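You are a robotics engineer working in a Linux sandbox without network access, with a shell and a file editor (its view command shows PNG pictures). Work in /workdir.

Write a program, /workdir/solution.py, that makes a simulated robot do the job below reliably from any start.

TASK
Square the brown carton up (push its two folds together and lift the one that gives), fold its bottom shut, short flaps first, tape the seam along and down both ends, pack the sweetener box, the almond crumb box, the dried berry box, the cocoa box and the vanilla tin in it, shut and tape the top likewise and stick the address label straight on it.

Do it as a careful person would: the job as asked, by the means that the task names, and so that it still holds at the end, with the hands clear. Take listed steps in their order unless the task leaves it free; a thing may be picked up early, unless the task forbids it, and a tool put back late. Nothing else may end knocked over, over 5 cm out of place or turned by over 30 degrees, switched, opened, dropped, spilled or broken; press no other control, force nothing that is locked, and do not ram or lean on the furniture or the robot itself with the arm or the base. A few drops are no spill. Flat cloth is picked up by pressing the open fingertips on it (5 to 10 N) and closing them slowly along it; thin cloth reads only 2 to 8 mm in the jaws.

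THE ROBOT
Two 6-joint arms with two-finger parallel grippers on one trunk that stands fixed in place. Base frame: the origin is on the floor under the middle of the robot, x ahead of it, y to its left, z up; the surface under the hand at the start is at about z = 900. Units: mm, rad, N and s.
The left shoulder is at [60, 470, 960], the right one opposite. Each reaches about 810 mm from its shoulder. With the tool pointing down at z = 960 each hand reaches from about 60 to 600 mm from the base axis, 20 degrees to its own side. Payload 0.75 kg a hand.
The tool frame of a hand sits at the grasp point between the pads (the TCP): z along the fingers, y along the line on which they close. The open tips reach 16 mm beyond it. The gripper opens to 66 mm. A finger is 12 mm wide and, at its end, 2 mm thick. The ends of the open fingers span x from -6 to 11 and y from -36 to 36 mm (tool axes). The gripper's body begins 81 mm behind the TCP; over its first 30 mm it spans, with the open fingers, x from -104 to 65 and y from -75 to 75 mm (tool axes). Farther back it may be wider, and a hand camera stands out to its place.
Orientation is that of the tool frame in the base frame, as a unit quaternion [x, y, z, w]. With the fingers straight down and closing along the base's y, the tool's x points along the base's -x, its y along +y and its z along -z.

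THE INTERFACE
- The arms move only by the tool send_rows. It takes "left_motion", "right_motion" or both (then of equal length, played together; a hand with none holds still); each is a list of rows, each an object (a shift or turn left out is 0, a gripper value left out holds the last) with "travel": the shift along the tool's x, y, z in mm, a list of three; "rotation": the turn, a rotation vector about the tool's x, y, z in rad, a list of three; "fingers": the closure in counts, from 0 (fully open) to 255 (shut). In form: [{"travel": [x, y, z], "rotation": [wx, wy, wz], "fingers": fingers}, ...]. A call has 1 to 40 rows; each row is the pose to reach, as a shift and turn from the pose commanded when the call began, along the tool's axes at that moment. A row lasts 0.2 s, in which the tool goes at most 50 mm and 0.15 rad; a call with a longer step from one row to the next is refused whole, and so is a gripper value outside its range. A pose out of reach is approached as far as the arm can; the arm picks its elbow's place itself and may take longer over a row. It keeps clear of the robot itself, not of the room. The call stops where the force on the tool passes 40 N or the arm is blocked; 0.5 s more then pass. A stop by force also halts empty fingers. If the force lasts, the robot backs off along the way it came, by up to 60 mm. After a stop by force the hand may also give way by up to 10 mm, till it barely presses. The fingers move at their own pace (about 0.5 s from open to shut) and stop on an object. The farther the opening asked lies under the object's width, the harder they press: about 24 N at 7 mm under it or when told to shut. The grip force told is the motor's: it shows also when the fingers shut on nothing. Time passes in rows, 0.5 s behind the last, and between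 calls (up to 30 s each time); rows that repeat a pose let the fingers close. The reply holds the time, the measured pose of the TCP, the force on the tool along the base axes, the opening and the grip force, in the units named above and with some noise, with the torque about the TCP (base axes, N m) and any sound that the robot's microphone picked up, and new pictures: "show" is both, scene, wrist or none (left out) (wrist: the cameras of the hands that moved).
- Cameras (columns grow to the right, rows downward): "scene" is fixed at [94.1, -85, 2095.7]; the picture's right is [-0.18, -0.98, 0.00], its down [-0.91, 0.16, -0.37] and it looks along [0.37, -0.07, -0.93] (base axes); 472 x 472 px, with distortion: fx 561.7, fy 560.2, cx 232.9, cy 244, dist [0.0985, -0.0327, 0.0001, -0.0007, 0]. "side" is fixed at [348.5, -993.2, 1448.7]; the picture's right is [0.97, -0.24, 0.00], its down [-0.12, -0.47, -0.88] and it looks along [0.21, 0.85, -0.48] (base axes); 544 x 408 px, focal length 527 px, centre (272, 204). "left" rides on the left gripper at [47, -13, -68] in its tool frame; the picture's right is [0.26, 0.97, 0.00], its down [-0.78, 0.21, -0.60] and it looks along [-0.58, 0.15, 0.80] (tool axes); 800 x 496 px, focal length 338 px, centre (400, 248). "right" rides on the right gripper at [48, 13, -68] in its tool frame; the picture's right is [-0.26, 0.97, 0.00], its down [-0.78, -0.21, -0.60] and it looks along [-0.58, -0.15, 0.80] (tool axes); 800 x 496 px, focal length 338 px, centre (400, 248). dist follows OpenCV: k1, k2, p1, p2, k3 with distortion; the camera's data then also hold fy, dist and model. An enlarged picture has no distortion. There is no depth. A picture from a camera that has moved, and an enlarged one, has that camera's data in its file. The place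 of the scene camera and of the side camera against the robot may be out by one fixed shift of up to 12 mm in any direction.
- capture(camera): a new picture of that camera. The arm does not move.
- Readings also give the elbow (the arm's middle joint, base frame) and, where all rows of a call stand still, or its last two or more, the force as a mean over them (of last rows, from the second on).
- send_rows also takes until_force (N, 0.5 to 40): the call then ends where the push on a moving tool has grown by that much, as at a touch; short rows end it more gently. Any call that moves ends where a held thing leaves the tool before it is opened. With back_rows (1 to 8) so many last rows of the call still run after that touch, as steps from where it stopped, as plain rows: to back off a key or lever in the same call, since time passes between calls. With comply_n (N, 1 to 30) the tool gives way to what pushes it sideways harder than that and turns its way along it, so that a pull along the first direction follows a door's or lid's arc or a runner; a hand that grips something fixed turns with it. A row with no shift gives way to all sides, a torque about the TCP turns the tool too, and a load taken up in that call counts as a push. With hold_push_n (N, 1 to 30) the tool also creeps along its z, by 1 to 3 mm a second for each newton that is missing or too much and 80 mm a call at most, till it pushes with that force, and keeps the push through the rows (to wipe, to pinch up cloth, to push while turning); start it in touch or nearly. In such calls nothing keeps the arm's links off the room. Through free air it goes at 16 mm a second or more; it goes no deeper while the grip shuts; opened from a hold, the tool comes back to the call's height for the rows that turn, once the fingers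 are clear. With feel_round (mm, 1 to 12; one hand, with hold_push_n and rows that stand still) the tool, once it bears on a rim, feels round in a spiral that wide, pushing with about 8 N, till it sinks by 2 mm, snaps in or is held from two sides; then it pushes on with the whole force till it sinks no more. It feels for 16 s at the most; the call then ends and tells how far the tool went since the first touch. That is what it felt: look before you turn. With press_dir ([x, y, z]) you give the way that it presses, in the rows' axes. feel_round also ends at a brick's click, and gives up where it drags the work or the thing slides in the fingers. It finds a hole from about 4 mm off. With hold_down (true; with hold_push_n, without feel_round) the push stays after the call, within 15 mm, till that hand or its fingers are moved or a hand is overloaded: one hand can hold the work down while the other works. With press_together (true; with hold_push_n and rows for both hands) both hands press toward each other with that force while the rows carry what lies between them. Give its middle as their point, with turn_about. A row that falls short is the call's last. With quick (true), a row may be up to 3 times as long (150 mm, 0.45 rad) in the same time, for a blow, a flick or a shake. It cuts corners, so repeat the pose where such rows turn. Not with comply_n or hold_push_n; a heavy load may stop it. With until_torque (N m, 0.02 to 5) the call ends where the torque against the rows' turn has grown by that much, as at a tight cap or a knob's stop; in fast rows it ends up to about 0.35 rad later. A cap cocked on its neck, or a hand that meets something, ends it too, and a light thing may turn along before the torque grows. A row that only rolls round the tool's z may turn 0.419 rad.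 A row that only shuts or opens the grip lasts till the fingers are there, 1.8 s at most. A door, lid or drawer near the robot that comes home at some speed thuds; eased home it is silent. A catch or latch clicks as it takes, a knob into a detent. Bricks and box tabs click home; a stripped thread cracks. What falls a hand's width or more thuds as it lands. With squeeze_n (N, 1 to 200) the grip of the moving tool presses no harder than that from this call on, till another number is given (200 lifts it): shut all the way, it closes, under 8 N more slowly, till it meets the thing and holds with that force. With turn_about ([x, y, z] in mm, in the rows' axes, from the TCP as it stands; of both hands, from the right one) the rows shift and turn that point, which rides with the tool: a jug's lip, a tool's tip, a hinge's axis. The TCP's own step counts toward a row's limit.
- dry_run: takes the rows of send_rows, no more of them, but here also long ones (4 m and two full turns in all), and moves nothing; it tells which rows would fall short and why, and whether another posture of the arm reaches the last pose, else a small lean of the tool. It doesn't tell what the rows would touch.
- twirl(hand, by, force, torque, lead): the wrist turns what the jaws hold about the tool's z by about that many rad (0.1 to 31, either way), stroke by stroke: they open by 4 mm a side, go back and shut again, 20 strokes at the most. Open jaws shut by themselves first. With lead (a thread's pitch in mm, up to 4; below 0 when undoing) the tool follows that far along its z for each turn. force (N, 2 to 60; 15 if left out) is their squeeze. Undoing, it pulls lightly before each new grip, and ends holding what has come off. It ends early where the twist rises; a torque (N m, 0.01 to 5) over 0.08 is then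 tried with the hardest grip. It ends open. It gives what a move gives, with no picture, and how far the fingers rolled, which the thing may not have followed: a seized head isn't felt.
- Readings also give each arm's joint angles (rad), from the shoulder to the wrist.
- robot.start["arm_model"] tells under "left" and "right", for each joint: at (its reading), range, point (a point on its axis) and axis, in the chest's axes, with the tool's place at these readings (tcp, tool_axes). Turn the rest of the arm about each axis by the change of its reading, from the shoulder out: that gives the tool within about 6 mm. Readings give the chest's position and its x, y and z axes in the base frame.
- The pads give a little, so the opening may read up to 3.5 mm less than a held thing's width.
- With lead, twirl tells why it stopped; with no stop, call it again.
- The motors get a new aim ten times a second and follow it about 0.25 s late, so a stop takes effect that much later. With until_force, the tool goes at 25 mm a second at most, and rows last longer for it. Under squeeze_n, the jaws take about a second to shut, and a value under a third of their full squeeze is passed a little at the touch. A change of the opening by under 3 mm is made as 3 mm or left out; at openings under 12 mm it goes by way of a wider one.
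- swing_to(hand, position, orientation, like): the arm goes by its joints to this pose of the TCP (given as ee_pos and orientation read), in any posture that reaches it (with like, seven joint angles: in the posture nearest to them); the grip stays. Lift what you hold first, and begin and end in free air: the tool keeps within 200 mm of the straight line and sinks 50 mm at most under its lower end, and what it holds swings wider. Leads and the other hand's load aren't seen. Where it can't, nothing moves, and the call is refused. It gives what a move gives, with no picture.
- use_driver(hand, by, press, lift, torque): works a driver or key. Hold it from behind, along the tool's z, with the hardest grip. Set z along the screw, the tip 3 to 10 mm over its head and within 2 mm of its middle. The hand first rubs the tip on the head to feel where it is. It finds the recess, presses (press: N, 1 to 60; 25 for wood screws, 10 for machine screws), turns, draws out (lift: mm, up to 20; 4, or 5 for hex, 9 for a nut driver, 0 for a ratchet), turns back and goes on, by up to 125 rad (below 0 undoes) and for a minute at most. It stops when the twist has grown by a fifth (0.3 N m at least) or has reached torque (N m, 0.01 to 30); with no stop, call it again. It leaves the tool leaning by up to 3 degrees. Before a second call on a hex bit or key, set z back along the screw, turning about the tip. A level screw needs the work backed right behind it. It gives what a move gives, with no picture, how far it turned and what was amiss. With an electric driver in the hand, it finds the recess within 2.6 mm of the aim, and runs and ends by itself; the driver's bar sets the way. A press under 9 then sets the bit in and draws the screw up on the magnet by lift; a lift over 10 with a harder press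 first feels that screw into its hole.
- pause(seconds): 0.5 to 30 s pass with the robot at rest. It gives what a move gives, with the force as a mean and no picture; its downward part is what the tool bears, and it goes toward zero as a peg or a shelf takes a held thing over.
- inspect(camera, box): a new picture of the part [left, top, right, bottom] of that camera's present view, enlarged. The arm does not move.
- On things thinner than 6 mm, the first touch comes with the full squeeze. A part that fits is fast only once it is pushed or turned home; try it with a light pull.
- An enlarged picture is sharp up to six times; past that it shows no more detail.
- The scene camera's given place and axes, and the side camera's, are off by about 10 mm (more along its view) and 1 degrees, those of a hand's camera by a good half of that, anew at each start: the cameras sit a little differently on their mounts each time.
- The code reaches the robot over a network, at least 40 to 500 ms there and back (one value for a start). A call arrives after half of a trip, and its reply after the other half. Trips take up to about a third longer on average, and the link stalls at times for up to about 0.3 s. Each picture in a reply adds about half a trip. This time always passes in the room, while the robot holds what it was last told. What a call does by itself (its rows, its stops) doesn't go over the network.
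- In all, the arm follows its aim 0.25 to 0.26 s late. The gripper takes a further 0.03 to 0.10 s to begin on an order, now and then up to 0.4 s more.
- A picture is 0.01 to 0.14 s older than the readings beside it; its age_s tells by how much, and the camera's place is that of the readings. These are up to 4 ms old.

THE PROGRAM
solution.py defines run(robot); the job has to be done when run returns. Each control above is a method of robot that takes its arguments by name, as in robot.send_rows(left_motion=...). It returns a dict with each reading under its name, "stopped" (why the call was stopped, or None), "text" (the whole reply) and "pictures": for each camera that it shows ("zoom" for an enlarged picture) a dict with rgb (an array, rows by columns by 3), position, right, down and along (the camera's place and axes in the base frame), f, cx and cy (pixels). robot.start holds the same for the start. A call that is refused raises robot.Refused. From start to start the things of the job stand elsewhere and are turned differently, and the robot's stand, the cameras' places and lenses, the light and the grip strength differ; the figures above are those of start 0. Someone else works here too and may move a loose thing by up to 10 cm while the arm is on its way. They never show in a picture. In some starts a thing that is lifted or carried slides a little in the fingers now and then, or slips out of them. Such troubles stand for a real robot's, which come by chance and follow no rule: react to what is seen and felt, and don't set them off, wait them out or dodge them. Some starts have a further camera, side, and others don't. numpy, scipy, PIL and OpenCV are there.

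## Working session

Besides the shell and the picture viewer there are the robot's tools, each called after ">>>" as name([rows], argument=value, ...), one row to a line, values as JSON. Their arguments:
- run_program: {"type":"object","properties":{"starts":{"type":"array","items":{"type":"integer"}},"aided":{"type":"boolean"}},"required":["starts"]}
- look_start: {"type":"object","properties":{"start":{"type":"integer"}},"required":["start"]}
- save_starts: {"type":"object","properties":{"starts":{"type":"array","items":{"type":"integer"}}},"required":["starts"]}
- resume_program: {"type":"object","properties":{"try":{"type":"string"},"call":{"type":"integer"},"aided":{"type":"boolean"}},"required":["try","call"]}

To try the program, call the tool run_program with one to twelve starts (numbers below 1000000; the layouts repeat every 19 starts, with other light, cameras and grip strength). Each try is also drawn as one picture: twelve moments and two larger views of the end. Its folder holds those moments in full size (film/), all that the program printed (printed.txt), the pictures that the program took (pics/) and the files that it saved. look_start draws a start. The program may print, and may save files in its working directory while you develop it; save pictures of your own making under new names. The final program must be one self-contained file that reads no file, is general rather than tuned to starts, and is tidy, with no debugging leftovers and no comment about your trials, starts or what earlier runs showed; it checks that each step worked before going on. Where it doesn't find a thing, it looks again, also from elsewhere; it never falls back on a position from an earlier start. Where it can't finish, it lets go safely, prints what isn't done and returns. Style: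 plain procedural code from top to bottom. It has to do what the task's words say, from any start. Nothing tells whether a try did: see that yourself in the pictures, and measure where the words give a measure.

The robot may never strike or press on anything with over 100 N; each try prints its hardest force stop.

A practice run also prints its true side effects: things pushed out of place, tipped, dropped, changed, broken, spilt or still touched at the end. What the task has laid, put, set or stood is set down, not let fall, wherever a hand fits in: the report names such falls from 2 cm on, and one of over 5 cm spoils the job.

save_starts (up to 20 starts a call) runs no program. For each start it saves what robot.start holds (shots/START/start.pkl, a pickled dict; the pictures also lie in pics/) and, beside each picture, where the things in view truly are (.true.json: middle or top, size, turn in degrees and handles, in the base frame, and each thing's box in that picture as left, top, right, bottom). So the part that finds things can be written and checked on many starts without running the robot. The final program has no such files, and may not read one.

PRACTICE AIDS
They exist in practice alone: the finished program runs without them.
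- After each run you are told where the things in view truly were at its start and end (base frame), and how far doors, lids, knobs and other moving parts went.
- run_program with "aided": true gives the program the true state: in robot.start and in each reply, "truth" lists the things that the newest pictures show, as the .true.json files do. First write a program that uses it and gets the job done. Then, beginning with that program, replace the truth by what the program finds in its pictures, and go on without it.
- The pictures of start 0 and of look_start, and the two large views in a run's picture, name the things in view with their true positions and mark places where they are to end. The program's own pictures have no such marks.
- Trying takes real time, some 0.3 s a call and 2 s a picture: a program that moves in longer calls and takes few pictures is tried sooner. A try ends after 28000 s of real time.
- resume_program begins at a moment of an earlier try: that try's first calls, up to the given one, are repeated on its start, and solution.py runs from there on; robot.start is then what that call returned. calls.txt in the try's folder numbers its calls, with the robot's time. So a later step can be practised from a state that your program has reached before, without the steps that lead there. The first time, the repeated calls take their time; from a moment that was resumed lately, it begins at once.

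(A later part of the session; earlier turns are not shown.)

```bash
cd /workdir && cat src/e_tape.py src/f_pack.py
```

```text
# ---------------------------------------------------------------- taping

GRIP = aim(0, 46, 180)                             # the right hand's axes in the gun's frame
UPRIGHT = vec([0, 0, -1], [0, -1, 0], [-1, 0, 0])  # the upright gun's axes in the carton's frame
HOLDING_FORCE = 21.0
ROLLER_OUT = HALF_LENGTH + CARD / 2 + ROLLER_RADIUS  # from the carton's middle to the roller on an end wall
LEFT_LEAN, RIGHT_LEAN = -84, 44   # how the gun leans on the carton's ends


def at_handle(gun, rise=0):
    return at(gun, *HANDLE) + rise * UP, gun[1] @ GRIP


def graspable(gun):
    """The gun's frame, turned about the handle as far as the wrist's range demands."""
    for turn in (0, -4, 4, -8, 8, -12, 12):
        turned = at(gun, *HANDLE) - gun[1] @ rz(turn) @ HANDLE, gun[1] @ rz(turn)
        if all(reachable('right', *at_handle(turned, rise)) for rise in (0, 150)):
            return turned
    raise Failed('the tape gun is out of reach')


def take_gun():
    for _ in range(3):
        S['gun'] = gun = graspable(see_gun())
        swing(right=(*at_handle(gun, 150), OPEN))
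        move(right=at_handle(gun, 55))
        settle('right')
        dev_wrist('right', 'gun')  #D
        move(speed=12, right=at_handle(gun))
        settle('right')
        jaws('right', 0)
        rep('right', 'gun'); tell('gun')  #D
        if holds('right', 22.5):
            S['right'].update(lever=GRIP.T @ (ROLLER - HANDLE), centre=GRIP.T @ (ROLL / 2 - HANDLE), weight=GUN_WEIGHT)
            move(speed=20, right=at_handle(gun, 150))
            rep('right', 'lifted'); tell('gun')  #D
            if holds('right', 22.5):
                return
        S['right'].update(EMPTY)
        move(right=[(*goal('right')[:2], OPEN), at_handle(gun, 150)])
        park('right')
    raise Failed('the tape gun could not be taken')


def put_gun_back():
    swing(speed=35, right=at_handle(S['gun'], 210))
    move(right=at_handle(S['gun'], 40))
    move(speed=8, right=at_handle(S['gun'], 6))
    S['right'].update(EMPTY)
    move(speed=4, right=at_handle(S['gun'], 2))
    rep('right', 'gun down'); tell('gun')  #D
    jaws('right', OPEN)
    move(speed=20, right=at_handle(S['gun'], 150))
    tell('gun', 'left')  #D
    park('right')


def roller_at(along, height, lean, press=(0, 0), across=0, turn=0):
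    """The right hand with the gun's roller at a place in the carton's frame, pressing along and up.

    The gun gives in the fingers under that force, so the hand turns on by as much.
    """
    force, axes = vec(0, *press), S['carton'][1] @ rz(turn)
    held = between(*S['held'], np.clip(lean / RIGHT_LEAN, 0, 1))
    moment = np.cross(rx(lean) @ UPRIGHT @ (ROLLER - HANDLE), force)[0]
    p = at(S['carton'], across, along, height) - axes @ rx(lean) @ UPRIGHT @ held[1].T @ at(held, *ROLLER)
    return p, axes @ rx(lean + moment * GUN_GIVE) @ UPRIGHT @ held[1].T, 0, axes @ force


def find_roller(end):
    """Holds the gun as for the lid and as for the right end, and looks how it sits in the hand each time."""
    lid = LID[end]
    S['held'] = [(-GRIP.T @ HANDLE, GRIP.T)] * 2
    swing(speed=35, right=roller_at(-220, lid + 70, 10))
    for k, place in enumerate(((-165, lid + 30, 0), (-160, lid - 20, RIGHT_LEAN))):
        move(right=roller_at(*place))
        (tips, R), (origin, axes) = where('right'), S['held'][k]
        origin, axes = see_held_gun((tips + R @ origin, R @ axes))
        S['held'][k:] = [((origin - tips) @ R, R.T @ axes)] * (2 - k)
        print('   held', GRIP @ at(S['held'][k], *ROLLER) + HANDLE - ROLLER, np.degrees(rotvec(GRIP @ S['held'][k][1])))  #D


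def roll(along, height, lean, press=(0, 0), follow=0.0, across=0, turn=0, speed=7):
    """Takes the roller to a place and gives how much farther it gets, along and up, than in free air.

    By the share to follow, the later places shift to where the pressed surface is felt to be.
    """
    S['roller'] = along, height, lean
    across, along, height = S['felt'] - S['free'] + (across + norm(press) * 0.7, along, height)
    move(speed=speed, spin=5, keep_trim=True, right=roller_at(along, height, lean, press, across, turn))
    ahead = lag('right') @ S['carton'][1] - S['free']
    dev_roller((*S['roller'], press, turn, S['felt'], S['free']))  #D
    require(holds('right', 25), 'the tape gun slipped')
    require(norm(ahead) < 30, 'the tape gun is caught')
    if not any(press):
        S['free'] = S['free'] + np.clip(ahead, -6, 6)
    elif follow:
        direction = unit(vec(0, *press))
        S['felt'] = S['felt'] + follow * direction * np.clip(ahead @ direction, -9, 9)
    return ahead[1:]


def rips():
    """How many lengths of tape were heard to come off the roll."""
    return S['heard'].count('rip')


def roll_on_end(side, heights, lengths, newtons, turn):
    """Rolls over an end wall, and to and fro with the gun turned a little till enough tape is heard to stick."""
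    lean, before = LEFT_LEAN if side > 0 else RIGHT_LEAN, rips() - S['on ends'][side]
    for way, harder, across, more_turn in ((1, 0, 0, 0), (-1, 0.7, 5, 4 * side), (1, 0.7, -5, -4 * side),
                                           (-1, 1.2, 9, 0), (1, 1.2, 0, 8 * side)):
        for height in heights[::way]:
            if way > 0 or rips() < before + lengths:
                roll(side * ROLLER_OUT, height, lean, (-side * (newtons + harder), 0), 0.8, across, turn + more_turn)
        S['on ends'][side] = rips() - before
        if S['on ends'][side] >= lengths:
            return


def roll_up_right_end(lid):
    """Rolls up the end wall until the roller runs over the edge."""
    roll(-ROLLER_OUT - 14, lid - 42, RIGHT_LEAN)
    roll_on_end(-1, lid - vec(42, 36, 22, 12), 2, 4.5, 0)
    for height in range(-4, 46, 7):
        ahead = roll(-ROLLER_OUT, lid + height, RIGHT_LEAN, (4.5, 0))
        if ahead[0] > 9:
            S['felt'][2] = np.clip(height + ahead[1] - ROLLER_RADIUS - 4, -15, 25)
            return
    raise Failed('the tape gun missed the edge of the lid')


def roll_on_lid(lid, along, lean, follow=1.0, across=0, harder=0):
    return roll(along, lid + ROLLER_RADIUS, lean, (0, -np.interp(lean, (10, 30), (6, 4.5)) - harder), follow, across)


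def roll_along_lid(lid, bare, *places):
    """Rolls from the first place through the others, and goes back where a bare part isn't heard to take tape."""
    across = harder = 0
    for last, place in zip(places, places[1:]):
        before = rips()
        roll_on_lid(lid, *place, 1, across, harder)
        for retry in ((across, 1.3), (8, 1.3), (-8, 1.3)):
            if rips() == before and any(last[0] - 10 < along < place[0] for along in bare):
                for way_point in (last, place):
                    roll_on_lid(lid, *way_point, 0.5, *retry)
                if rips() > before:
                    across, harder = retry


def roll_down_left_end(lid):
    """Rolls off the lid's edge and down the end wall, and tips the blade onto the tape."""
    level = roll_on_lid(lid, 90, -14, 0)
    for along in range(99, 160, 9):
        ahead = roll_on_lid(lid, along, -14, 0)
        if (ahead - level) @ (1, -1) > 8:
            break
    S['felt'][1] += np.clip(along + ahead[0] - ROLLER_OUT, -22, 28)
    ckpt('edge')  #D
    roll(ROLLER_OUT + 12, lid + 4, -35, speed=10)
    roll(ROLLER_OUT + 18, lid - 4, LEFT_LEAN, speed=10)
    for height in lid - vec(11, 21, 31, 41):
        roll(ROLLER_OUT + 16, height, LEFT_LEAN, turn=2)
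        before = rips()
        if roll(ROLLER_OUT, height, LEFT_LEAN, (-4, 0), turn=2)[0] > -7:
            S['on ends'][1] += rips() - before
            break
    roll_on_end(1, height - vec(1, 16, 32, 46), 3, 5, 2)
    ckpt('cut')  #D
    for lean in (-60, -42, -36, -30, -24, -18):
        roll(ROLLER_OUT, height - 44, lean, (-3, 0), speed=12)
        if 'snap' in S['heard']:
            break


def withdraw_gun(lid):
    """Takes the gun off the carton and away to the right, and then the left hand."""
    along, height, lean = S['roller']
    if abs(along) >= ROLLER_OUT:
        along = np.sign(along) * (ROLLER_OUT + 25) + S['felt'][1]
        move(speed=8, keep_trim=True, right=roller_at(along, height + S['felt'][2], lean))
    move(speed=20, right=[roller_at(along, lid + 45, -48 if along > 90 else lean, across=-25 * (along > 0)),
                          roller_at(min(along, -60), lid + 70, 0), roller_at(-220, lid + 70, 10)])
    move(speed=12, left=[(where('left')[0], *goal('left')[1:3]), back_off('left', 30, 12), back_off('left', 45, 50)])
    cart('taped')  #D
    park('left')


def hold_seam(end):
    """Presses both long flaps shut near the left end, with a finger of the left hand on each."""
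    point, R = at(S['carton'], 0, 72, LID[end]), S['carton'][1] @ aim(-90, 33)
    swing(left=above('left', (point, R, 56), 100))
    move(speed=15, left=(point + 58 * UP, R))
    settle('left', within=3)
    move(speed=7, left=[(point + 36 * UP, R), (point + 5 * UP, R, 56, -9 * UP), (point + 8 * UP, R, 36, -12 * UP)])
    press_down('left', HOLDING_FORCE)
    rel('left', 'seam'); cart()  #D


def hold_far_flap(end):
    """Moves the left hand out of the gun's way, to press on the far flap."""
    point, R = at(S['carton'], 58, 60, LID[end] + 3), S['carton'][1] @ aim(-134, 31)
    move(speed=12, left=[(where('left')[0], *goal('left')[1:3]), (where('left')[0] + 25 * UP, goal('left')[1], 24)])
    cart('let go')  #D
    move(speed=20, spin=8, left=[(at(S['carton'], 30, 95, LID[end] + 35), S['carton'][1] @ aim(-105, 35)),
                                 (point + 20 * UP, R)])
    settle('left', within=3)
    move(speed=7, left=[(point + 4 * UP, R), (point + 4 * UP, R, 24, -8 * UP)])
    press_down('left', HOLDING_FORCE - 4)
    rel('left', 'far flap'); cart()  #D


def lay_tape(end, bare):
    """Rolls the tape up the right end, along the seam and down the left end, and cuts it there."""
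    lid = LID[end]
    S.update(felt=np.zeros(3), free=np.zeros(3), roller=(-ROLLER_OUT - 18, lid - 42, RIGHT_LEAN))
    move(speed=15, right=roller_at(*S['roller']))
    settle('right', within=3)
    hold_seam(end)
    ckpt('hover' + end)  #D
    S['heard'].clear()
    try:
        roll_up_right_end(lid)
        roll(-78, lid + ROLLER_RADIUS + 14, 32)
        roll_on_lid(lid, -76, 30)
        roll_along_lid(lid, bare, (-76, 30), (-50, 18), (-22, 6), (6, 0))
        hold_far_flap(end)
        roll_along_lid(lid, bare, (6, 0), (34, -6), (62, -10), (88, -14))
        roll_down_left_end(lid)
    except Failed as trouble:
        print('Taping was broken off:', trouble)
    print('   heard', rips(), S['on ends'], 'snap' in S['heard'])  #D
    withdraw_gun(lid)


def tape(end):
    """Tapes the seam, and goes over it again where the tape is seen or heard to be missing."""
    bare, long = np.arange(-95, 100, 10), 53
    S['on ends'] = {-1: 0, 1: 0}
    for _ in range(3):
        bring_to(S['bench'], end, 90, long)
        take_gun()
        try:
            find_roller(end)
            ckpt('gun' + end)  #D
            lay_tape(end, bare)
        finally:
            put_gun_back()
        dev_show(end, 'taped')  #D
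        bare, long = see_bare_seam(end)
        if not len(bare) and min(S['on ends'].values()) >= 2:
            return
    raise Failed(f'the {end} could not be taped all along')
# ---------------------------------------------------------------- turning the carton over

def turn_over():
    """Clamps the carton by its ends, lifts it and rolls it over between the left fingertips and the right one."""
    S['carton'] = carton = see_carton('bottom', 90, 90)

    def clamp(height, tilt, roll, gap=0, force=0):
        centre, axis = at(carton, 0, 0, height), carton[1] @ rx(tilt)[:, 1]
        return {'left': (centre + (HALF_LENGTH + CARD / 2 + gap) * axis, carton[1] @ aim(-90, 33 - tilt / 2, roll), 56, -force * axis),
                'right': (centre - (HALF_LENGTH + CARD / 2 + gap) * axis, carton[1] @ aim(72, 42 - tilt * 1.6), 0, force * axis)}

    first = next((roll for roll in (180, 176, 172, 168, -176, -172, -168)
                  if all(reachable('left', *clamp(*a, roll)['left']) for a in ((100, 0), (195, 22)))), 180)
    last = first - 180 * np.sign(wrap(np.degrees(inverse('left', *clamp(100, 0, first)['left'][:2])[5]) * MIRROR['left']))
    print('   rolls', first, last)  #D
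    swing(**clamp(210, 0, first, 45))
    move(speed=20, **clamp(100, 0, first, 20))
    settle('left', 'right')
    move(speed=5, **together([clamp(100, 0, first), clamp(100, 0, first, 0, 12)]))
    rep('left', 'clamp'); rep('right'); cart()  #D
    move(speed=10, spin=3, **together([clamp(125, 0, first, 0, 12), clamp(195, 22, first, 0, 12)]))
    rep('left', 'lifted'); rep('right'); cart()  #D
    move(spin=6, **together(clamp(195, 22, roll, 0, 12) for roll in np.linspace(first, last, 5)))
    rep('left', 'rolled'); rep('right'); cart(); snap('side', at(carton, 0, 0, 150), 260, 'rolled')  #D
    move(speed=8, spin=3, **together([clamp(100, 0, last, 0, 12), clamp(64, 0, last, 0, 12)]))
    rep('left', 'down'); rep('right'); cart()  #D
    move(speed=6, **together([clamp(68, 0, last), clamp(74, 0, last, 22)]))
    cart('free')  #D
    move(**clamp(210, 0, last, 45))
    park('left', 'right')


def splay_long_flaps():
    """Bends the top's long flaps outward to make room: the right hand pinches one, the left hooks the other."""
    S['carton'] = carton = see_carton('top', 0, 0)

    def bending(angle, gap, rise=0):
        far, near = (on_flap(HALF_WIDTH, LID['top'] + LONG_HINGE, -angle, *a) for a in ((56, -gap), (52 + rise,)))
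        return {'left': (at(carton, far[0], 42, far[1] + rise), carton[1] @ aim(-100, 44), 0),
                'right': (at(carton, -near[0], 38, near[1]), carton[1] @ ry(-angle) @ aim(-90, 85))}

    swing(left=bending(0, 24, 70)['left'], right=(*bending(0, 24, 70)['right'], 44))
    move(speed=15, **bending(0, 24, 35))
    settle('left', 'right')
    move(speed=12, **bending(0, 24))
    jaws('right', 0)
    require(holds('right', CARD), 'a long flap could not be pinched')
    move(speed=7, spin=4, **together(bending(angle, 9) for angle in np.linspace(0, SPLAY / 0.6, 7)))
    wait(6)
    rep('left', 'splay'); rep('right'); cart()  #D
    move(speed=10, spin=5, **bending(SPLAY, 14))
    jaws('right', 26)
    move(speed=15, left=bending(SPLAY - 10, 24, 70)['left'], right=back_off('right', 70))
    cart('splayed')  #D
    park('left', 'right')


# ---------------------------------------------------------------- packing

BITE, LEAN = 13, 13   # how far the fingertips reach under an item's top, and its lean as it goes in


def packing_grip(name):
    """A grip is the hand's turn against the item, its dip, its offset along the item and its lean sideways."""
    return 0, 76 if name.endswith('tin') else 63, 0, 0


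def at_item(name, frame, grip, rise=0):
    turn, dip, offset, lean = grip
    return at(frame, offset, 0, ITEMS[name][0][2] - BITE) + rise * UP, frame[1] @ rx(lean) @ aim(turn, dip)


def ways_round(name, frame):
    """The frames in which an item looks the same."""
    turns = range(-60, 121, 15) if name.endswith('tin') else (0, 180)
    return [(frame[0], frame[1] @ rz(turn)) for turn in turns]


def room_for(hand, name, frame, grip, things):
    """The hand's clearance on its way down to an item; negative where it doesn't reach."""
    if not all(reachable(hand, *at_item(name, frame, grip, rise)) for rise in (0, 45)):
        return -99
    return min(clearance(hand, *at_item(name, frame, grip, rise), OPEN, things) for rise in (0, 30))


def direct_way(name, frame, things):
    """The item's frame in which the right hand can take it for packing, if there is one."""
    rooms = [(room_for('right', name, way, packing_grip(name), things), way) for way in ways_round(name, frame)]
    room, way = max(rooms, key=lambda r: min(r[0], 12) - abs(wrap(heading(r[1][1][:, 0]) - 45)) / 100)
    return way if room > 5 else None


def free_spots(name, things):
    """Places where an item can stand, wholly on the board or wholly off it."""
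    for x, y, turn in itertools.product(np.arange(S['edge'] + 60, 600, 20), range(-460, 260, 20), range(-60, 91, 15)):
        inside = BOARD[:2] / 2 - np.abs(local(S['board'], vec(x, y, 0))[:2])
        extent = np.abs(S['board'][1].T @ rz(turn))[:2, :2] @ ITEMS[name][0][:2] / 2
        if (inside > extent).all() or (inside < -extent - 15).any():
            yield flat_frame(x, y, turn, TABLE + BOARD[2] * (inside > 0).all())


def plan_relay(name, frame, things):
    """A hand, its grip and a spot, to bring an item to where the right hand can take it for packing."""
    size, picks = ITEMS[name][0], []
    later = [(turn, *packing_grip(name)[1:]) for turn in (-12, 12)]
    grips = itertools.product((0, 8, -8, 16, -16), (63, 55, 48, 42), (0, -size[0] / 4), (0, 9, -9))
    for grip, hand, way in itertools.product(grips, SHOULDER, ways_round(name, frame)[::3 if size[0] == size[1] else 1]):
        room = room_for(hand, name, way, grip, things)
        if room > 3:
            picks.append((abs(grip[0]) / 2 - grip[1] / 6 - grip[2] / 7 + abs(grip[3]) / 3 - min(room, 14), hand, way, grip))
    spots = [spot for spot in sorted(free_spots(name, things), key=lambda spot: norm(spot[0] - frame[0]))
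             if all(stretch('right', *at_item(name, spot, grip, 45)) < REACH - 8 for grip in later)]
    picks.sort(key=lambda pick: pick[0])
    for _, hand, way, grip in picks[:3] + picks[3::8]:
        for spot in spots:
            corners = vec([(*at(spot, x * size[0] / 2, y * size[1] / 2, 28), 0) for x in (-1, 0, 1) for y in (-1, 1)])
            if (room_for(hand, name, spot, grip, things[1:]) > 12 and min(distance(corners, t) for t in things) > 13
                    and all(room_for('right', name, spot, other, things[1:]) > 12 for other in later)):
                return hand, way, grip, spot
    raise Failed(f'the {name} is out of reach')


def pick(hand, name, frame, grip):
    """Takes an item and lifts it; tells whether the hand holds it."""
    size = ITEMS[name][0]
    swing(**{hand: (*at_item(name, frame, grip, 150), OPEN)})
    move(**{hand: at_item(name, frame, grip, 40)})
    settle(hand)
    dev_wrist(hand, name)  #D
    move(speed=10, **{hand: at_item(name, frame, grip)})
    settle(hand)
    jaws(hand, 0)
    rep(hand, 'pick ' + name); tell(name)  #D
    if holds(hand, size[1]):
        S[hand]['weight'] = size.prod() / 150000
        move(speed=18, **{hand: at_item(name, frame, grip, 150)})
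        tell(name, 'lifted')  #D
        if holds(hand, size[1]):
            return True
    S[hand].update(EMPTY)
    jaws(hand, OPEN)
    move(**{hand: at_item(name, frame, grip, 150)})
    park(hand)
    return False


def relay(name, things):
    hand, way, grip, spot = plan_relay(name, S[name], things)
    print('   relay', name, hand, grip, spot[0], round(heading(spot[1][:, 0])))  #D
    if not pick(hand, name, way, grip):
        return
    swing(speed=35, **{hand: at_item(name, spot, grip, 150)})
    move(**{hand: at_item(name, spot, grip, 14)})
    settle(hand)
    lower_until_stopped(hand, 35)
    S[hand].update(EMPTY)
    move(speed=5, **{hand: (where(hand)[0], goal(hand)[1])})
    jaws(hand, OPEN)
    S[name] = spot
    move(**{hand: at_item(name, spot, grip, 150)})
    tell(name, 'relayed')  #D
    park(hand)


def put_in(name):
    """Lowers the item in the right hand to its place in the carton, leaning so that the fingers clear the wall."""
    size, (across, along) = ITEMS[name]

    def pose(share, rise):
        axes = S['carton'][1] @ ry(-np.sign(across) * LEAN * share) @ rz(-90 if along < 0 else 90)
        foot = at(S['carton'], across * share, along * (1 + share) / 2, FLOOR + size[1] / 2 * sin(LEAN))
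        return at_item(name, (foot, axes), packing_grip(name), rise)

    swing(speed=35, right=pose(0, 190))
    move(speed=18, right=[pose(0.2, 110), pose(0.7, 62), pose(1, 46)])
    settle('right')
    rep('right', 'over'); tell(name); cart()  #D
    move(speed=8, keep_trim=True, right=pose(1, 6))
    height = lower_until_stopped('right', 30, 4) - pose(1, 0)[0][2]
    rep('right', 'in %.1f' % height); tell(name); cart()  #D
    held = holds('right', size[1])
    S['right'].update(EMPTY)
    move(speed=5, right=(where('right')[0] + UP, goal('right')[1]))
    jaws('right', size[1] + 8)
    move(speed=10, right=[pose(1, 25), pose(0.7, 62)])
    move(right=pose(0, 190))
    tell(name, 'packed'); cart()  #D
    park('right')
    return held


def pack(name):
    for _ in range(5):
        S['carton'] = see_carton('top', 0, -SPLAY)
        S[name] = see_item(name)
        things = surroundings(name) + carton_blocks('top', 0, -SPLAY)
        way = direct_way(name, S[name], things)
        if way is None:
            relay(name, things)
        elif pick('right', name, way, packing_grip(name)) and put_in(name):
            del S[name]
            return
    raise Failed(f'the {name} could not be packed')
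```

```bash
cd /workdir && cat src/g_label.py dev/truth.py dev/devlib.py dev/r1.py dev/lg.sh dev/mk.py
```

```text
# ---------------------------------------------------------------- the label

def peel_label():
    """Pinches the label's free end with the left hand and draws it off its feeder."""
    for _ in range(3):
        S['label'] = label = see_label()
        point, R = at(label, 15 - LABEL[0] / 2, 0, 0), label[1] @ aim(0, 25, 90)
        back = -label[1][:, 0]
        swing(left=(point + 60 * back + 110 * UP, R, 30))
        move(speed=20, left=(point + 32 * back + 14 * UP, R))
        settle('left')
        move(speed=6, left=(point, R))
        settle('left')
        jaws('left', 0)
        move(speed=7, left=(point + 50 * back + 5 * UP, R))
        move(speed=12, left=(point + 100 * back + 65 * UP, R))
        rep('left', 'peeled'); tell('address'); dev_keep('peeled', label[0], 190); dev_wrist('left', 'peeled')  #D
        if label_is_off():
            return
        jaws('left', 30)
        park('left')
    raise Failed('the label could not be peeled off')


def stick_label():
    """Lays the label along the lid, pins it with the right hand while the left lets go, and smooths it."""
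    S['carton'] = carton = see_carton('top', 90, 90)
    peel_label()
    lid, held = LID['top'], 52

    def laying(along, height, dip, opening=0):
        return at(carton, 0, along, lid + height), carton[1] @ aim(-90, dip, 90), opening

    def on_label(across, along, height, force=0):
        return at(carton, across, along, lid + height), carton[1] @ aim(40, 62), 0, -force * UP

    move(left=shifted('left', 60 * UP))
    swing(speed=30, left=laying(held + 20, 130, 15))
    move(speed=15, left=laying(held, 85, 15))
    settle('left')
    tell('address', 'over'); ckpt('label'); dev_keep('labelover', at(carton, 0, 0, 130), 150); dev_wrist('left', 'label')  #D
    move(speed=7, left=[laying(held - 13, 50, 15), laying(held - 5, 25, 22), laying(held, 4, 24)])
    rep('left', 'laid'); tell('address'); snap('side', at(carton, 0, 0, 110), 150, 'laid')  #D
    swing(right=on_label(0, 0, 90))
    move(speed=15, right=on_label(0, 0, 14))
    move(speed=6, right=[on_label(0, 0, 2), on_label(0, 0, 2, 7)])
    move(left=laying(held, 9, 24, 11))
    move(speed=4, left=laying(held + 35, 9, 24, 11))
    tell('address', 'out')  #D
    move(speed=15, left=laying(held + 80, 70, 24, 11))
    park('left')
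    for across, along in ((0, 52), (24, 52), (24, -36), (-24, -36), (-24, 52)):
        move(speed=14, right=[(where('right')[0] + 8 * UP, goal('right')[1]), on_label(across, along, 10)])
        move(speed=6, right=[on_label(across, along, 2), on_label(across, along, 2, 6)])
    move(speed=15, right=[(where('right')[0] + up * UP, goal('right')[1]) for up in (0, 90)])
    tell('address', 'stuck'); cart()  #D
    park('right')

# ---- perception by the true state (development)
def T(name): return S['truth'].get(name) or S['truth'].get('brown carton '+name)
def dev_keep(tag,P=None,rad=200,cam='scene',**more):
    "saves a picture with the truth and the readings, for offline work on the vision"
    if S.get('dry'): return
    if P is None: p=note(S['robot'].capture(camera=cam))['pictures'][cam]
    else:
        c=S['dcams'][cam]; d=P-vec(c['position']); z=d@vec(c['along']); h,w=c['shape']
        u=vec(c['cx']+c['f']*(d@vec(c['right']))/z,c['cy']+c['f']*(d@vec(c['down']))/z); s=min(h/2,rad*c['f']/z)
        u=np.clip(u,[s,s],[w-s,h-s])
        p=note(S['robot'].inspect(camera=cam,box=[int(max(0,u[0]-s)),int(max(0,u[1]-s)),int(min(w,u[0]+s)),int(min(h,u[1]+s))]))['pictures']['zoom']
    p=dict(p); p['rgb']=cv2.imencode('.png',p['rgb'])[1]
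    pickle.dump(dict(pic=p,now=S['now'],truth=S['truth'],hands={h:where(h) for h in SHOULDER},goals={h:goal(h) for h in SHOULDER},
        state={k:v for k,v in S.items() if k in ITEMS or k in('carton','board','label','gun','bench','packing')},**more),open(f"v_{S['calls']:03d}_{tag}.pkl",'wb'))
def dev_calibration():
    t=T('brown carton'); f=flat_frame(*t['centre'][:2],t['yaw']+90); cam=vec(S['dcams']['scene']['position']) if 'dcams' in S else vec(300,0,2100)
    spots=[at(f,20,5,8),at(f,20,-150,8),at(S['board'],10,-50,14)]
    dev_keep('all'); dev_keep('board',at(S['board'],0,0,40),230); dev_keep('gun',S['gun'][0],200); dev_keep('label',S['label'][0],130)
    for k,g in enumerate(spots): dev_keep('bg%d'%k,g,110,spot=k)
    for h,R,todo in(('right',aim(0,15,-90),((1,230),(1,75),(0,75),(0,230),(2,170))),('left',aim(-75,20,-90),((2,260),(2,170),(0,140)))):
        for k,z in todo:
            g=spots[k]; p=g+(cam-g)*z/(cam-g)[2]
            if not reachable(h,p,R): print('   no calibration pose',h,k,z); continue
            swing(**{h:(p,R,0)}); dev_keep('tip',g,110,spot=k,hand=h)
        park(h)
def dev_fresh():
    if not S.get('dry'): wait(0.5)
def dev_noise(f,mm=2.0,deg=1.0):
    g=np.random.default_rng(S['calls']); return f[0]+vec(*g.normal(0,mm,2),0),rz(g.normal(0,deg))@f[1]
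def dev_item(name):
    t=T(name); return flat_frame(*t['centre'][:2],wrap(t['yaw']+90,180),t['centre'][2]-ITEMS[name][0][2]/2)
def survey():
    park('left','right')
    if not T('red tape gun') and not S.get('dry'):
        swing(right=(vec(380,-600,1100),aim(0,70))); note(S['robot'].capture(camera='right')); park('right')
    for n in ITEMS: S[n]=dev_item(n)
    s=S['sweetener box']; S['board']=(at(s,-90,45,-14),s[1])
    S['edge']=330 if s[0][0]>590 else 280; S['label']=see_label(0); S['gun']=see_gun(0); dev_calibration()
def see_label(keep=1):
    if keep: dev_keep('label',S['label'][0],130)
    t=T('address label'); return flat_frame(*t['centre'][:2],t['yaw']+90,TABLE+LABEL_HEIGHT)
def see_gun(keep=1):
    if keep: dev_keep('gun',S['gun'][0],200)
    t=T('red tape gun'); return flat_frame(*t['centre'][:2],t['yaw'],TABLE+GUN_HEIGHT)
def see_item(name):
    if S.get('dry'): return S[name]
    dev_keep('item',S[name][0],140,name=name)
    return dev_noise(dev_item(name))
def see_flat(expected=None):
    if S.get('dry') and expected: return expected
    t=T('brown carton'); f=flat_frame(*t['centre'][:2],t['yaw']+90)
    dev_keep('flat',at(f,0,-72,0),270)
    return dev_noise((at(f,0,105,0),f[1]))
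def see_carton(end,*angles):
    if S.get('dry'): return S['carton']
    dev_keep('carton',at(S['carton'],0,0,100),210,end=end,angles=angles)
    f,b,l=[vec(T(n)['centre'])*[1,1,0] for n in('brown carton','back wall','left wall')]
    o=(f+b)/2; a=wrap(heading(l-o)-90,180); a2=wrap(heading(b-f),180)
    print('    carton',o[:2],'psi %.1f shear %.1f'%(a,wrap(a2-a,180)))
    return dev_noise(flat_frame(*o[:2],a))
def dev_gun_true():
    t=T('red tape gun'); c,h=vec(t['centre']),vec(t['handles'][0])
    G=where('right')[1]@GRIP.T; want=unit(c-h); have=unit(G@vec(93.5,18.5,0))
    G=rot(np.cross(have,want))@G
    if abs(G[2,1])>.4: G=rot(want*(G[2,2]-cos(t['tilt']))/(np.cross(G[:,2],want)[2]))@G
    return c,G
def dev_roller(step=None):
    if S.get('dry'): return
    o=''
    if 'red tape gun' in S['now']:
        c,G=dev_gun_true(); f=true_frame(); o='true %s yaw %.0f'%(local(f,c+G@ROLLER).round(),wrap(heading(-G[:,2])-heading(f[1][:,0])))
        o+=' lean %.0f moved %s %.0f'%(np.degrees(np.arctan2(*((G[:,0]@f[1])[1:]*(1,-1)))),local(S['carton'],f[0])[:2].round(),wrap(heading(f[1][:,0])-heading(S['carton'][1][:,0])))
    fl='' and ' '.join('%.0f'%t['now'] for n,t in sorted(S['now'].items()) if 'flap' in n and n.split()[2] in('front','back') and t['now']>30)
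    print('  ',S['calls'],[round(float(a)) if np.ndim(a)==0 else vec(a).round().astype(int).tolist() for a in step],'lag',(lag('right')@S['carton'][1]).round(),o,'w',width('right'))
def see_held_gun(gun):
    if S.get('dry'): return gun
    dev_keep('roller',at(gun,70,-10,0),190,gun=gun); c,G=dev_gun_true()
    ray=unit(c+G@ROLLER-vec(S['dcams']['scene']['position'])); return c-ray*(ray@(c+G@ROLLER-at(gun,*ROLLER))),G
def label_is_off():
    return S.get('dry') or norm(vec(T('address label')['centre'])-S['label'][0])>30
def dev_show(end,tag):
    if S.get('dry'): return
    c=see_carton(end); snap('side',at(c,0,0,LID[end]-30),150,end+'_'+tag+'_side')
    swing(left=(at(c,0,200,LID[end]+30),c[1]@aim(-90,30),OPEN)); snap('left',None,0,end+'_'+tag+'_left'); park('left')
def dev_wrist(hand,tag):
    dev_keep('wrist',cam=hand,hand=hand,name=tag)
def see_bare_seam(end):
    if S.get('dry'): return [],90
    S['on ends']={-1:3,1:3}
    require(min(T(w+' '+end+' flap')['now'] for w in('front','back'))>80,'not taped')
    return [],90
# ---- development aids
import pickle
from PIL import Image
np.set_printoptions(precision=1, suppress=True, linewidth=200)
def dev_note(r):
    S['now']={t['name']:t for t in r.get('truth',[])} if 'truth' in r else S.get('now',{})
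    S.setdefault('truth',{}).update(S['now'])
    if r.get('stopped'): print('  STOP',S['calls'],r['stopped'])
    if r.get('heard'): print('  HEARD',S['calls'],r['heard'])
    if 'short' in r.get('text','').split('truth')[0]: print('  SHORT',S['calls'],[l for l in r['text'].split('\n') if 'short' in l][:2])
def dev_reach(h,p,R,q,q0):
    global Q_LOW,Q_HIGH
    a,b=Q_LOW,Q_HIGH; Q_LOW,Q_HIGH=a-9,b+9; print('  REACH',h,p,R[:,2]*100,round(stretch(h,p,R)),'from',q0,'to',inverse(h,p,within_reach(h,p,R))); Q_LOW,Q_HIGH=a,b
def dev_path(paths): pass
def ckpt(name):
    st={k:v for k,v in S.items() if k not in('robot','read')}
    pickle.dump(st,open(f'ck_{name}.pkl','wb')); print('CKPT',name,S['calls'],'t',S['read'].get('t'))
def rep(h,tag=''):
    e=np.degrees(rotvec(where(h)[1]@goal(h)[1].T))
    print(S['calls'],tag,h[0],where(h)[0].round(),'lag',lag(h),'rot %.1f'%norm(e),'F',vec(S['read'][h+'_wrist_force']).astype(int),'w',width(h))
def cart(tag=''):
    o=['']
    for n,t in S.get('now',{}).items():
        if n=='brown carton': o[0]=f"C{vec(t['centre']).astype(int)} y{t['yaw']:.0f} t{t['tilt']}"
        elif n.startswith('brown carton') and 'now' in t and abs(t['now'])>=1.5:
            w=n.split(); o.append(w[2][0].upper()+w[3][0]+f"={t['now']:.0f}")
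    print('   ',S['calls'],tag,' '.join(o[:1]+sorted(o[1:])))
def tell(word,tag=''):
    for n,t in S.get('now',{}).items():
        if word in n: print('   ',tag,n,t['centre'],t.get('yaw'),t.get('tilt'),t.get('handles',''))
def snap(cam,P=None,rad=200,name='s'):
    if S.get('dry') or cam not in S['dcams'] and P is not None: return
    if P is None: p=note(S['robot'].capture(camera=cam))['pictures'][cam]
    else:
        c=S['dcams'][cam]; d=P-vec(c['position']); z=d@vec(c['along']); h,w=c['shape']
        u=vec(c['cx']+c['f']*(d@vec(c['right']))/z,c['cy']+c['f']*(d@vec(c['down']))/z); s=min(h/2,rad*c['f']/z); sx=s*w/h
        u=np.clip(u,[sx,s],[w-sx,h-s])
        p=note(S['robot'].inspect(camera=cam,box=[int(max(0,u[0]-sx)),int(max(0,u[1]-s)),int(min(w,u[0]+sx)),int(min(h,u[1]+s))]))['pictures']['zoom']
    Image.fromarray(p['rgb']).save(name+'.png')
def dev_begin(robot):
    S.update(robot=robot,read=dict(robot.start),heard=[],calls=0)
    if STATES: S.update(min(STATES,key=lambda st: norm(forward('right',st['right']['q'])[0]-where('right')[0])+norm(forward('left',st['left']['q'])[0]-where('left')[0])+sum(norm(vec(t['centre'])-vec(st['truth'][t['name']]['centre'])) for t in robot.start.get('truth',[]) if t['name'] in st['truth'] and 'centre' in t)))
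    else:
        S['dcams']={k:{**{a:b for a,b in c.items() if a!='rgb'},'shape':c['rgb'].shape[:2]} for k,c in robot.start['pictures'].items() if k in('scene','side')}
        for h in SHOULDER: restart_arm(h)
    for h in SHOULDER: S[h]={**EMPTY,**S[h]}; S[h]['goal']=in_full(S[h]['goal'],S[h]['goal'])
    dev_note(robot.start)
import builtins
def dev_quiet():
    "prints go to log.txt; only CKPT/FAILED/STOP lines to stdout"
    if S.get('dry'): return
    f=open('log.txt','w')
    def p(*a,**k):
        builtins.print(*a,file=f,flush=True)
        if str(a[0]).strip().startswith(('FAILED','STOP','!')): builtins.print(*a)
    globals()['print']=p
def true_frame():
    f,b,l=[vec(T(n)['centre'])*[1,1,0] for n in('brown carton','back wall','left wall')]
    o=(f+b)/2; a=wrap(heading(l-o)-90,180); return flat_frame(*o[:2],a)
def rel(h,tag=''):
    if not S.get('dry'): print('   ',tag,h[0],'in carton',local(true_frame(),where(h)[0]),'lag',lag(h)@S['carton'][1],'F',(vec(S['read'][h+'_wrist_force'])@S['carton'][1]).astype(int))
def moved():
    if not S.get('dry'): f=true_frame(); print('       carton moved',local(S['carton'],f[0])[:2],'turn %.1f'%wrap(heading(f[1][:,0])-heading(S['carton'][1][:,0])))
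def run(robot):
    dev_begin(robot); dev_quiet()
    steps=[('survey',lambda:(survey(),plan_places())),('pinch',lambda:S.update(flat=pinch_upper_layer())),('open',lambda:push_folds_together(S['flat'])),
      ('crease',crease_corners),('stand',stand_bottom_up),('long',fold_bottom),('taped',lambda:tape('bottom')),
      ('flipped',turn_over),('splayed',lambda:(bring_to(S['bench'],'top',0,0,25),splay_long_flaps(),bring_to(S['packing'],'top',0,-SPLAY)))]+[(n.split()[0],lambda n=n:pack(n)) for n in ITEMS]+[
      ('top',lambda:(bring_to(S['bench'],'top',0,-SPLAY),fold_top())),('taped2',lambda:tape('top')),('labelled',stick_label)]
    try:
        name='pre'
        if 'PRE' in globals(): PRE()
        for k,(name,f) in enumerate(steps):
            if k<S.get('step',0): continue
            f(); S['step']=k+1; ckpt(name)
            if name==globals().get('UNTIL'): return
        dev_show('top','end')
    except Failed as e:
        if S.get('dry'): raise
        print('FAILED',name,e)
        if 'carton' in S: snap('scene',at(S['carton'],0,0,100),260,'fail_scene'); snap('side',at(S['carton'],0,0,100),220,'fail_side')
#!/bin/bash
# lg.sh run [from-pattern [to-pattern]]
f=$(ls -d /workdir/runs/$1*/log.txt | head -1)
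sed -n "/${2:-.}/,/${3:-NOSUCH}/p" $f | sed -E "s/ (${X:-Lb|Rb|Lw|Rw|Bt|Ft|Lt|Rt})=[-0-9]+//g; s/np.float64//g; s/  +/ /g; s/\[ /[/g; s/\. / /g; s/\.\]/]/g" | cut -c1-170
#!/usr/bin/env python3
"mk.py [run:ckpt ...] runner.py -> solution.py (src/a_base, vision given by $V, steps, devlib, runner)"
import sys,os,pickle,base64,zlib,glob
a=sys.argv[1:]; sts=[]
while ':' in a[0]:
    run,ck=a.pop(0).split(':'); d=sorted(glob.glob(f'/workdir/runs/{run}')+glob.glob(f'/workdir/runs/{run}_*'))[0]
    st=pickle.load(open(f'{d}/ck_{ck}.pkl','rb')); print(d.split('/')[-1],'call',st['calls']); sts.append(st)
pre='import pickle,base64,zlib\nSTATES=pickle.loads(zlib.decompress(base64.b64decode(%r)))\n'%base64.b64encode(zlib.compress(pickle.dumps(sts))).decode()
fs=['src/a_base.py','src/b_world.py']+os.environ.get('V','dev/truth.py').split()+sorted(f[9:] for f in glob.glob('/workdir/src/[d-y]_*.py'))+['dev/devlib.py']+['dev/'+f for f in a]
open('/workdir/solution.py','w').write(pre+''.join(open('/workdir/'+f).read()+'\n' for f in fs))
```

```bash
cd /workdir && dev/lg.sh 080_start19 'CKPT long' | head -230
```

```text
CKPT long 160 t 354.3
 carton [444.5 -174.5] psi 50.0 shear -1.7
 slid l in carton [3.6 107.9 117.4] lag [3.3 -0.9 -5.6] F [-5 -3 -1]
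 r in carton [4.4 -114.1 125.2] lag [-3.3 -4.4 2.2] F [6 -16 0]
 168 C[370 -223 1021] y-54 t90 Bb=52 Bw=93
 carton [431 -180] psi 36.0 shear -3.6
181 gun r [481 -593 918] lag [2.7 -1.5 2.6] rot 0.4 F [-4 2 0] w 22.0
 red tape gun [519.0, -568.0, 929.0] -4.0 1 [[425.0, -580.0, 929.0]]
182 lifted r [480 -594 1066] lag [0.6 -2.1 2.1] rot 0.7 F [1 0 -9] w 21.6
 red tape gun [514.0, -573.0, 1073.0] -2.0 4 [[421.0, -587.0, 1080.0]]
 held [-1.8 3.6 -3.2] [-0.1 0.7 1.9]
 held [2.5 1.8 -4.2] [-0.6 0.6 0.8]
CKPT gunbottom 188 t 408.6
 seam l in carton [8 73.7 180.9] lag [8.1 4.5 -0.3] F [1 5 24]
 197 C[368 -219 1021] y-54 t90 Bb=90 Bw=93 Fb=90
CKPT hoverbottom 197 t 425.2
 198 [-134, 129, 44, [0, 0], 0, [0, 0, 0], [0, 0, 0]] lag [-0 -2 -7] true [-0 -141 118] yaw 1 lean 44 moved [-1 3] -1 w 21.6
 HEARD 199 rip
 199 [-120, 129, 44, [4, 0], 0, [0, 0, 0], [0, -2, -6]] lag [-1 2 -7] true [1 -120 133] yaw 1 lean 47 moved [-2 8] -0 w 21.6
 200 [-120, 135, 44, [4, 0], 0, [0, 3, 0], [0, -2, -6]] lag [-4 1 -5] true [0 -120 139] yaw 1 lean 47 moved [-2 10] -0 w 21.6
 HEARD 201 rip
 201 [-120, 149, 44, [4, 0], 0, [0, 5, 0], [0, -2, -6]] lag [-4 0 -5] true [3 -119 152] yaw 1 lean 47 moved [-3 10] -1 w 21.6
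 202 [-120, 159, 44, [4, 0], 0, [0, 7, 0], [0, -2, -6]] lag [-4 1 -1] true [0 -118 166] yaw 1 lean 46 moved [-2 11] -0 w 21.6
 HEARD 203 rip
 203 [-120, 167, 44, [4, 0], 0, [0, 10, 0], [0, -2, -6]] lag [-4 -0 -0] true [1 -118 176] yaw 1 lean 46 moved [-2 13] -1 w 21.6
 204 [-120, 174, 44, [4, 0], 0, [0, 10, 0], [0, -2, -6]] lag [-5 1 -1] true [1 -116 182] yaw 1 lean 47 moved [-2 13] -1 w 21.6
 HEARD 205 rip
 205 [-120, 181, 44, [4, 0], 0, [0, 10, 0], [0, -2, -6]] lag [-4 20 3] true [-0 -87 194] yaw 3 lean 47 moved [0 2] -1 w 21.6
 206 [-78, 197, 32, [0, 0], 0, [0, 10, 3], [0, -2, -6]] lag [-2 -2 -6] true [-0 -75 193] yaw -0 lean 31 moved [0 2] -1 w 21.6
 HEARD 207 rip
 207 [-76, 183, 30, [0, -4], 0, [0, 10, 3], [-2, -2, -6]] lag [-3 -2 0] true [-4 -76 184] yaw 3 lean 28 moved [0 2] -0 w 21.6
 HEARD 208 rip
 208 [-50, 183, 18, [0, -5], 0, [0, 10, 9], [-2, -2, -6]] lag [-4 -3 -9] true [1 -50 184] yaw 1 lean 16 moved [0 2] -1 w 21.6
 HEARD 209 rip
 209 [-22, 183, 6, [0, -6], 0, [0, 10, 6], [-2, -2, -6]] lag [-6 -4 -9] true [0 -18 184] yaw 0 lean 5 moved [0 2] -1 w 21.6
 HEARD 210 rip
 210 [6, 183, 0, [0, -6], 0, [0, 10, 3], [-2, -2, -6]] lag [-7 -4 -7] true [2 11 184] yaw 1 lean 0 moved [0 2] -1 w 21.6
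 211 let go C[369 -219 1021] y-54 t90 Bb=90 Bw=93 Fb=90
 far flap l in carton [56.6 61.7 171.6] lag [-1 3.7 -0.7] F [1 -6 23]
 216 C[369 -219 1021] y-54 t90 Bb=90 Bw=93 Fb=90
 HEARD 217 rip
 217 [34, 183, -6, [0, -6], 0, [0, 10, 2], [-2, -2, -6]] lag [-9 -5 -7] true [1 39 183] yaw 0 lean -6 moved [0 2] -0 w 21.6
 HEARD 218 rip
 218 [62, 183, -10, [0, -6], 0, [0, 10, 0], [-2, -2, -6]] lag [-9 -2 -7] true [1 74 184] yaw 1 lean -9 moved [0 2] -0 w 21.6
 HEARD 219 rip
 219 [88, 183, -14, [0, -6], 0, [0, 10, 0], [-2, -2, -6]] lag [-9 -1 -6] true [-1 102 183] yaw 1 lean -12 moved [-1 3] -1 w 21.6
 220 [90, 183, -14, [0, -6], 0, [0, 10, -1], [-2, -2, -6]] lag [-8 -2 -6] true [-1 103 183] yaw 1 lean -12 moved [-1 3] -1 w 21.6
 221 [99, 183, -14, [0, -6], 0, [0, 10, -1], [-2, -2, -6]] lag [-11 3 -11] true [-2 118 178] yaw 1 lean -12 moved [-0 3] -1 w 21.6
CKPT edge 221 t 464.1
 222 [132, 175, -35, [0, 0], 0, [0, -7, -1], [-2, -2, -6]] lag [-4 3 2] true [9 133 183] yaw 2 lean -33 moved [-0 3] -1 w 21.6
 223 [138, 167, -84, [0, 0], 0, [0, -7, -1], [-4, 3, 0]] lag [-2 1 1] true [3 135 166] yaw 2 lean -81 moved [-0 3] -1 w 21.6
 224 [136, 160, -84, [0, 0], 2, [0, -7, -1], [-2, 1, 1]] lag [1 1 -3] true [2 136 153] yaw 4 lean -82 moved [-1 3] -1 w 21.6
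 HEARD 225 rip
 225 [120, 160, -84, [-4, 0], 2, [0, -7, -1], [1, 1, -3]] lag [-1 1 -9] true [4 122 160] yaw 2 lean -84 moved [1 -2] 1 w 21.6
 226 [120, 159, -84, [-5, 0], 2, [0, -7, -1], [1, 1, -3]] lag [-2 1 -9] true [4 122 160] yaw 2 lean -84 moved [1 -2] 1 w 21.6
 227 [120, 144, -84, [-5, 0], 2, [0, -7, -1], [1, 1, -3]] lag [-1 1 -2] true [5 122 153] yaw 2 lean -84 moved [1 -2] 1 w 21.6
 HEARD 228 rip
 228 [120, 128, -84, [-5, 0], 2, [0, -7, -1], [1, 1, -3]] lag [-1 1 4] true [6 123 142] yaw 2 lean -84 moved [2 -2] 2 w 21.6
 HEARD 229 rip
 229 [120, 114, -84, [-5, 0], 2, [0, -8, -1], [1, 1, -3]] lag [1 1 4] true [10 122 130] yaw 2 lean -85 moved [2 -2] 2 w 21.6
CKPT cut 229 t 477.1
 230 [120, 116, -60, [-3, 0], 0, [0, -8, -1], [1, 1, -3]] lag [-2 6 -5] true [6 121 123] yaw 0 lean -62 moved [2 -2] 2 w 21.6
 231 [120, 116, -42, [-3, 0], 0, [0, -8, -1], [1, 1, -3]] lag [-4 8 -6] true [4 122 119] yaw -0 lean -43 moved [2 -2] 2 w 22.0
 HEARD 232 snap
 232 [120, 116, -36, [-3, 0], 0, [0, -8, -1], [1, 1, -3]] lag [-6 7 -5] true [3 124 119] yaw -2 lean -37 moved [4 -6] 4 w 22.0
 heard 14 {-1: 2, 1: 3} True
 235 taped C[381 -228 1021] y-49 t90 Bb=90 Bw=93 Fb=90
241 gun down r [480 -593 918] lag [0.9 -1.4 1 ] rot 1.7 F [-1 0 0] w 21.6
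 red tape gun [518.0, -567.0, 930.0] -2.0 1 [[424.0, -582.0, 930.0]]
 left red tape gun [517.0, -567.0, 929.0] -2.0 0 [[423.0, -581.0, 929.0]]
 carton [439.5 -182.5] psi 40.5 shear -2.6
CKPT taped 249 t 537.4
 carton [439.5 -182.5] psi 40.5 shear -2.6
 rolls 180 0.0
257 clamp l [366 -102 1001] lag [-2.3 -2.1 1.2] rot 0.6 F [-15 22 0] w 55.2
257 r [509 -276 997] lag [2.2 -9.1 -2.9] rot 1.1 F [13 -12 -3] w 0.0
 257 C[385 -234 1025] y-47 t90 Bw=93 Fb=90
258 lifted l [380 -103 1127] lag [5.9 3.4 -8.6] rot 1.6 F [-3 10 -2] w 55.2
258 r [483 -235 1069] lag [-18.9 26.3 14.2] rot 5.2 F [6 1 1] w 0.0
 258 C[349 -203 1022] y-44 t84 Bb=90 Bw=93 Fb=90
260 rolled l [382 -103 1129] lag [7.9 2.5 -6.8] rot 1.6 F [-1 2 0] w 55.2
260 r [482 -233 1068] lag [-20.3 27.7 14.1] rot 5.5 F [4 1 0] w 0.0
 260 C[347 -201 1021] y-44 t85 Bb=90 Bw=93 Fb=90
262 down l [382 -108 1094] lag [13.6 -8.2 129.6] rot 14.5 F [-3 0 39] w 55.6
262 r [485 -232 979] lag [-21.8 35.3 14.5] rot 5.3 F [1 0 2] w 0.0
 262 C[354 -204 1027] y-44 t88 Bb=90 Bw=93 Fb=90
 STOP 263 stopped in row 2 (left hand): the force on the tool passed its limit at 46 N (the readings are from after the stop); the commanded pose is now the measured one
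 STOP 264 stopped in row 17 (left hand): the force on the tool passed its limit at 40 N (the readings are from after the stop); the commanded pose is now the measured one
 STOP 265 stopped in row 8 (left hand): the force on the tool passed its limit at 40 N (the readings are from after the stop); the commanded pose is now the measured one
 266 free C[341 -201 1021] y-45 t85 Bb=90 Bw=93 Fb=90
CKPT flipped 268 t 585.8
 carton [397.5 -148.5] psi 45.0 shear -2.8
 carton [385 -152.5] psi 38.4 shear 2.0
 carton [383 -157.5] psi 35.8 shear 4.0
 carton [379.5 -161.5] psi 33.0 shear 5.9
FAILED splayed the carton could not be brought to its place
```

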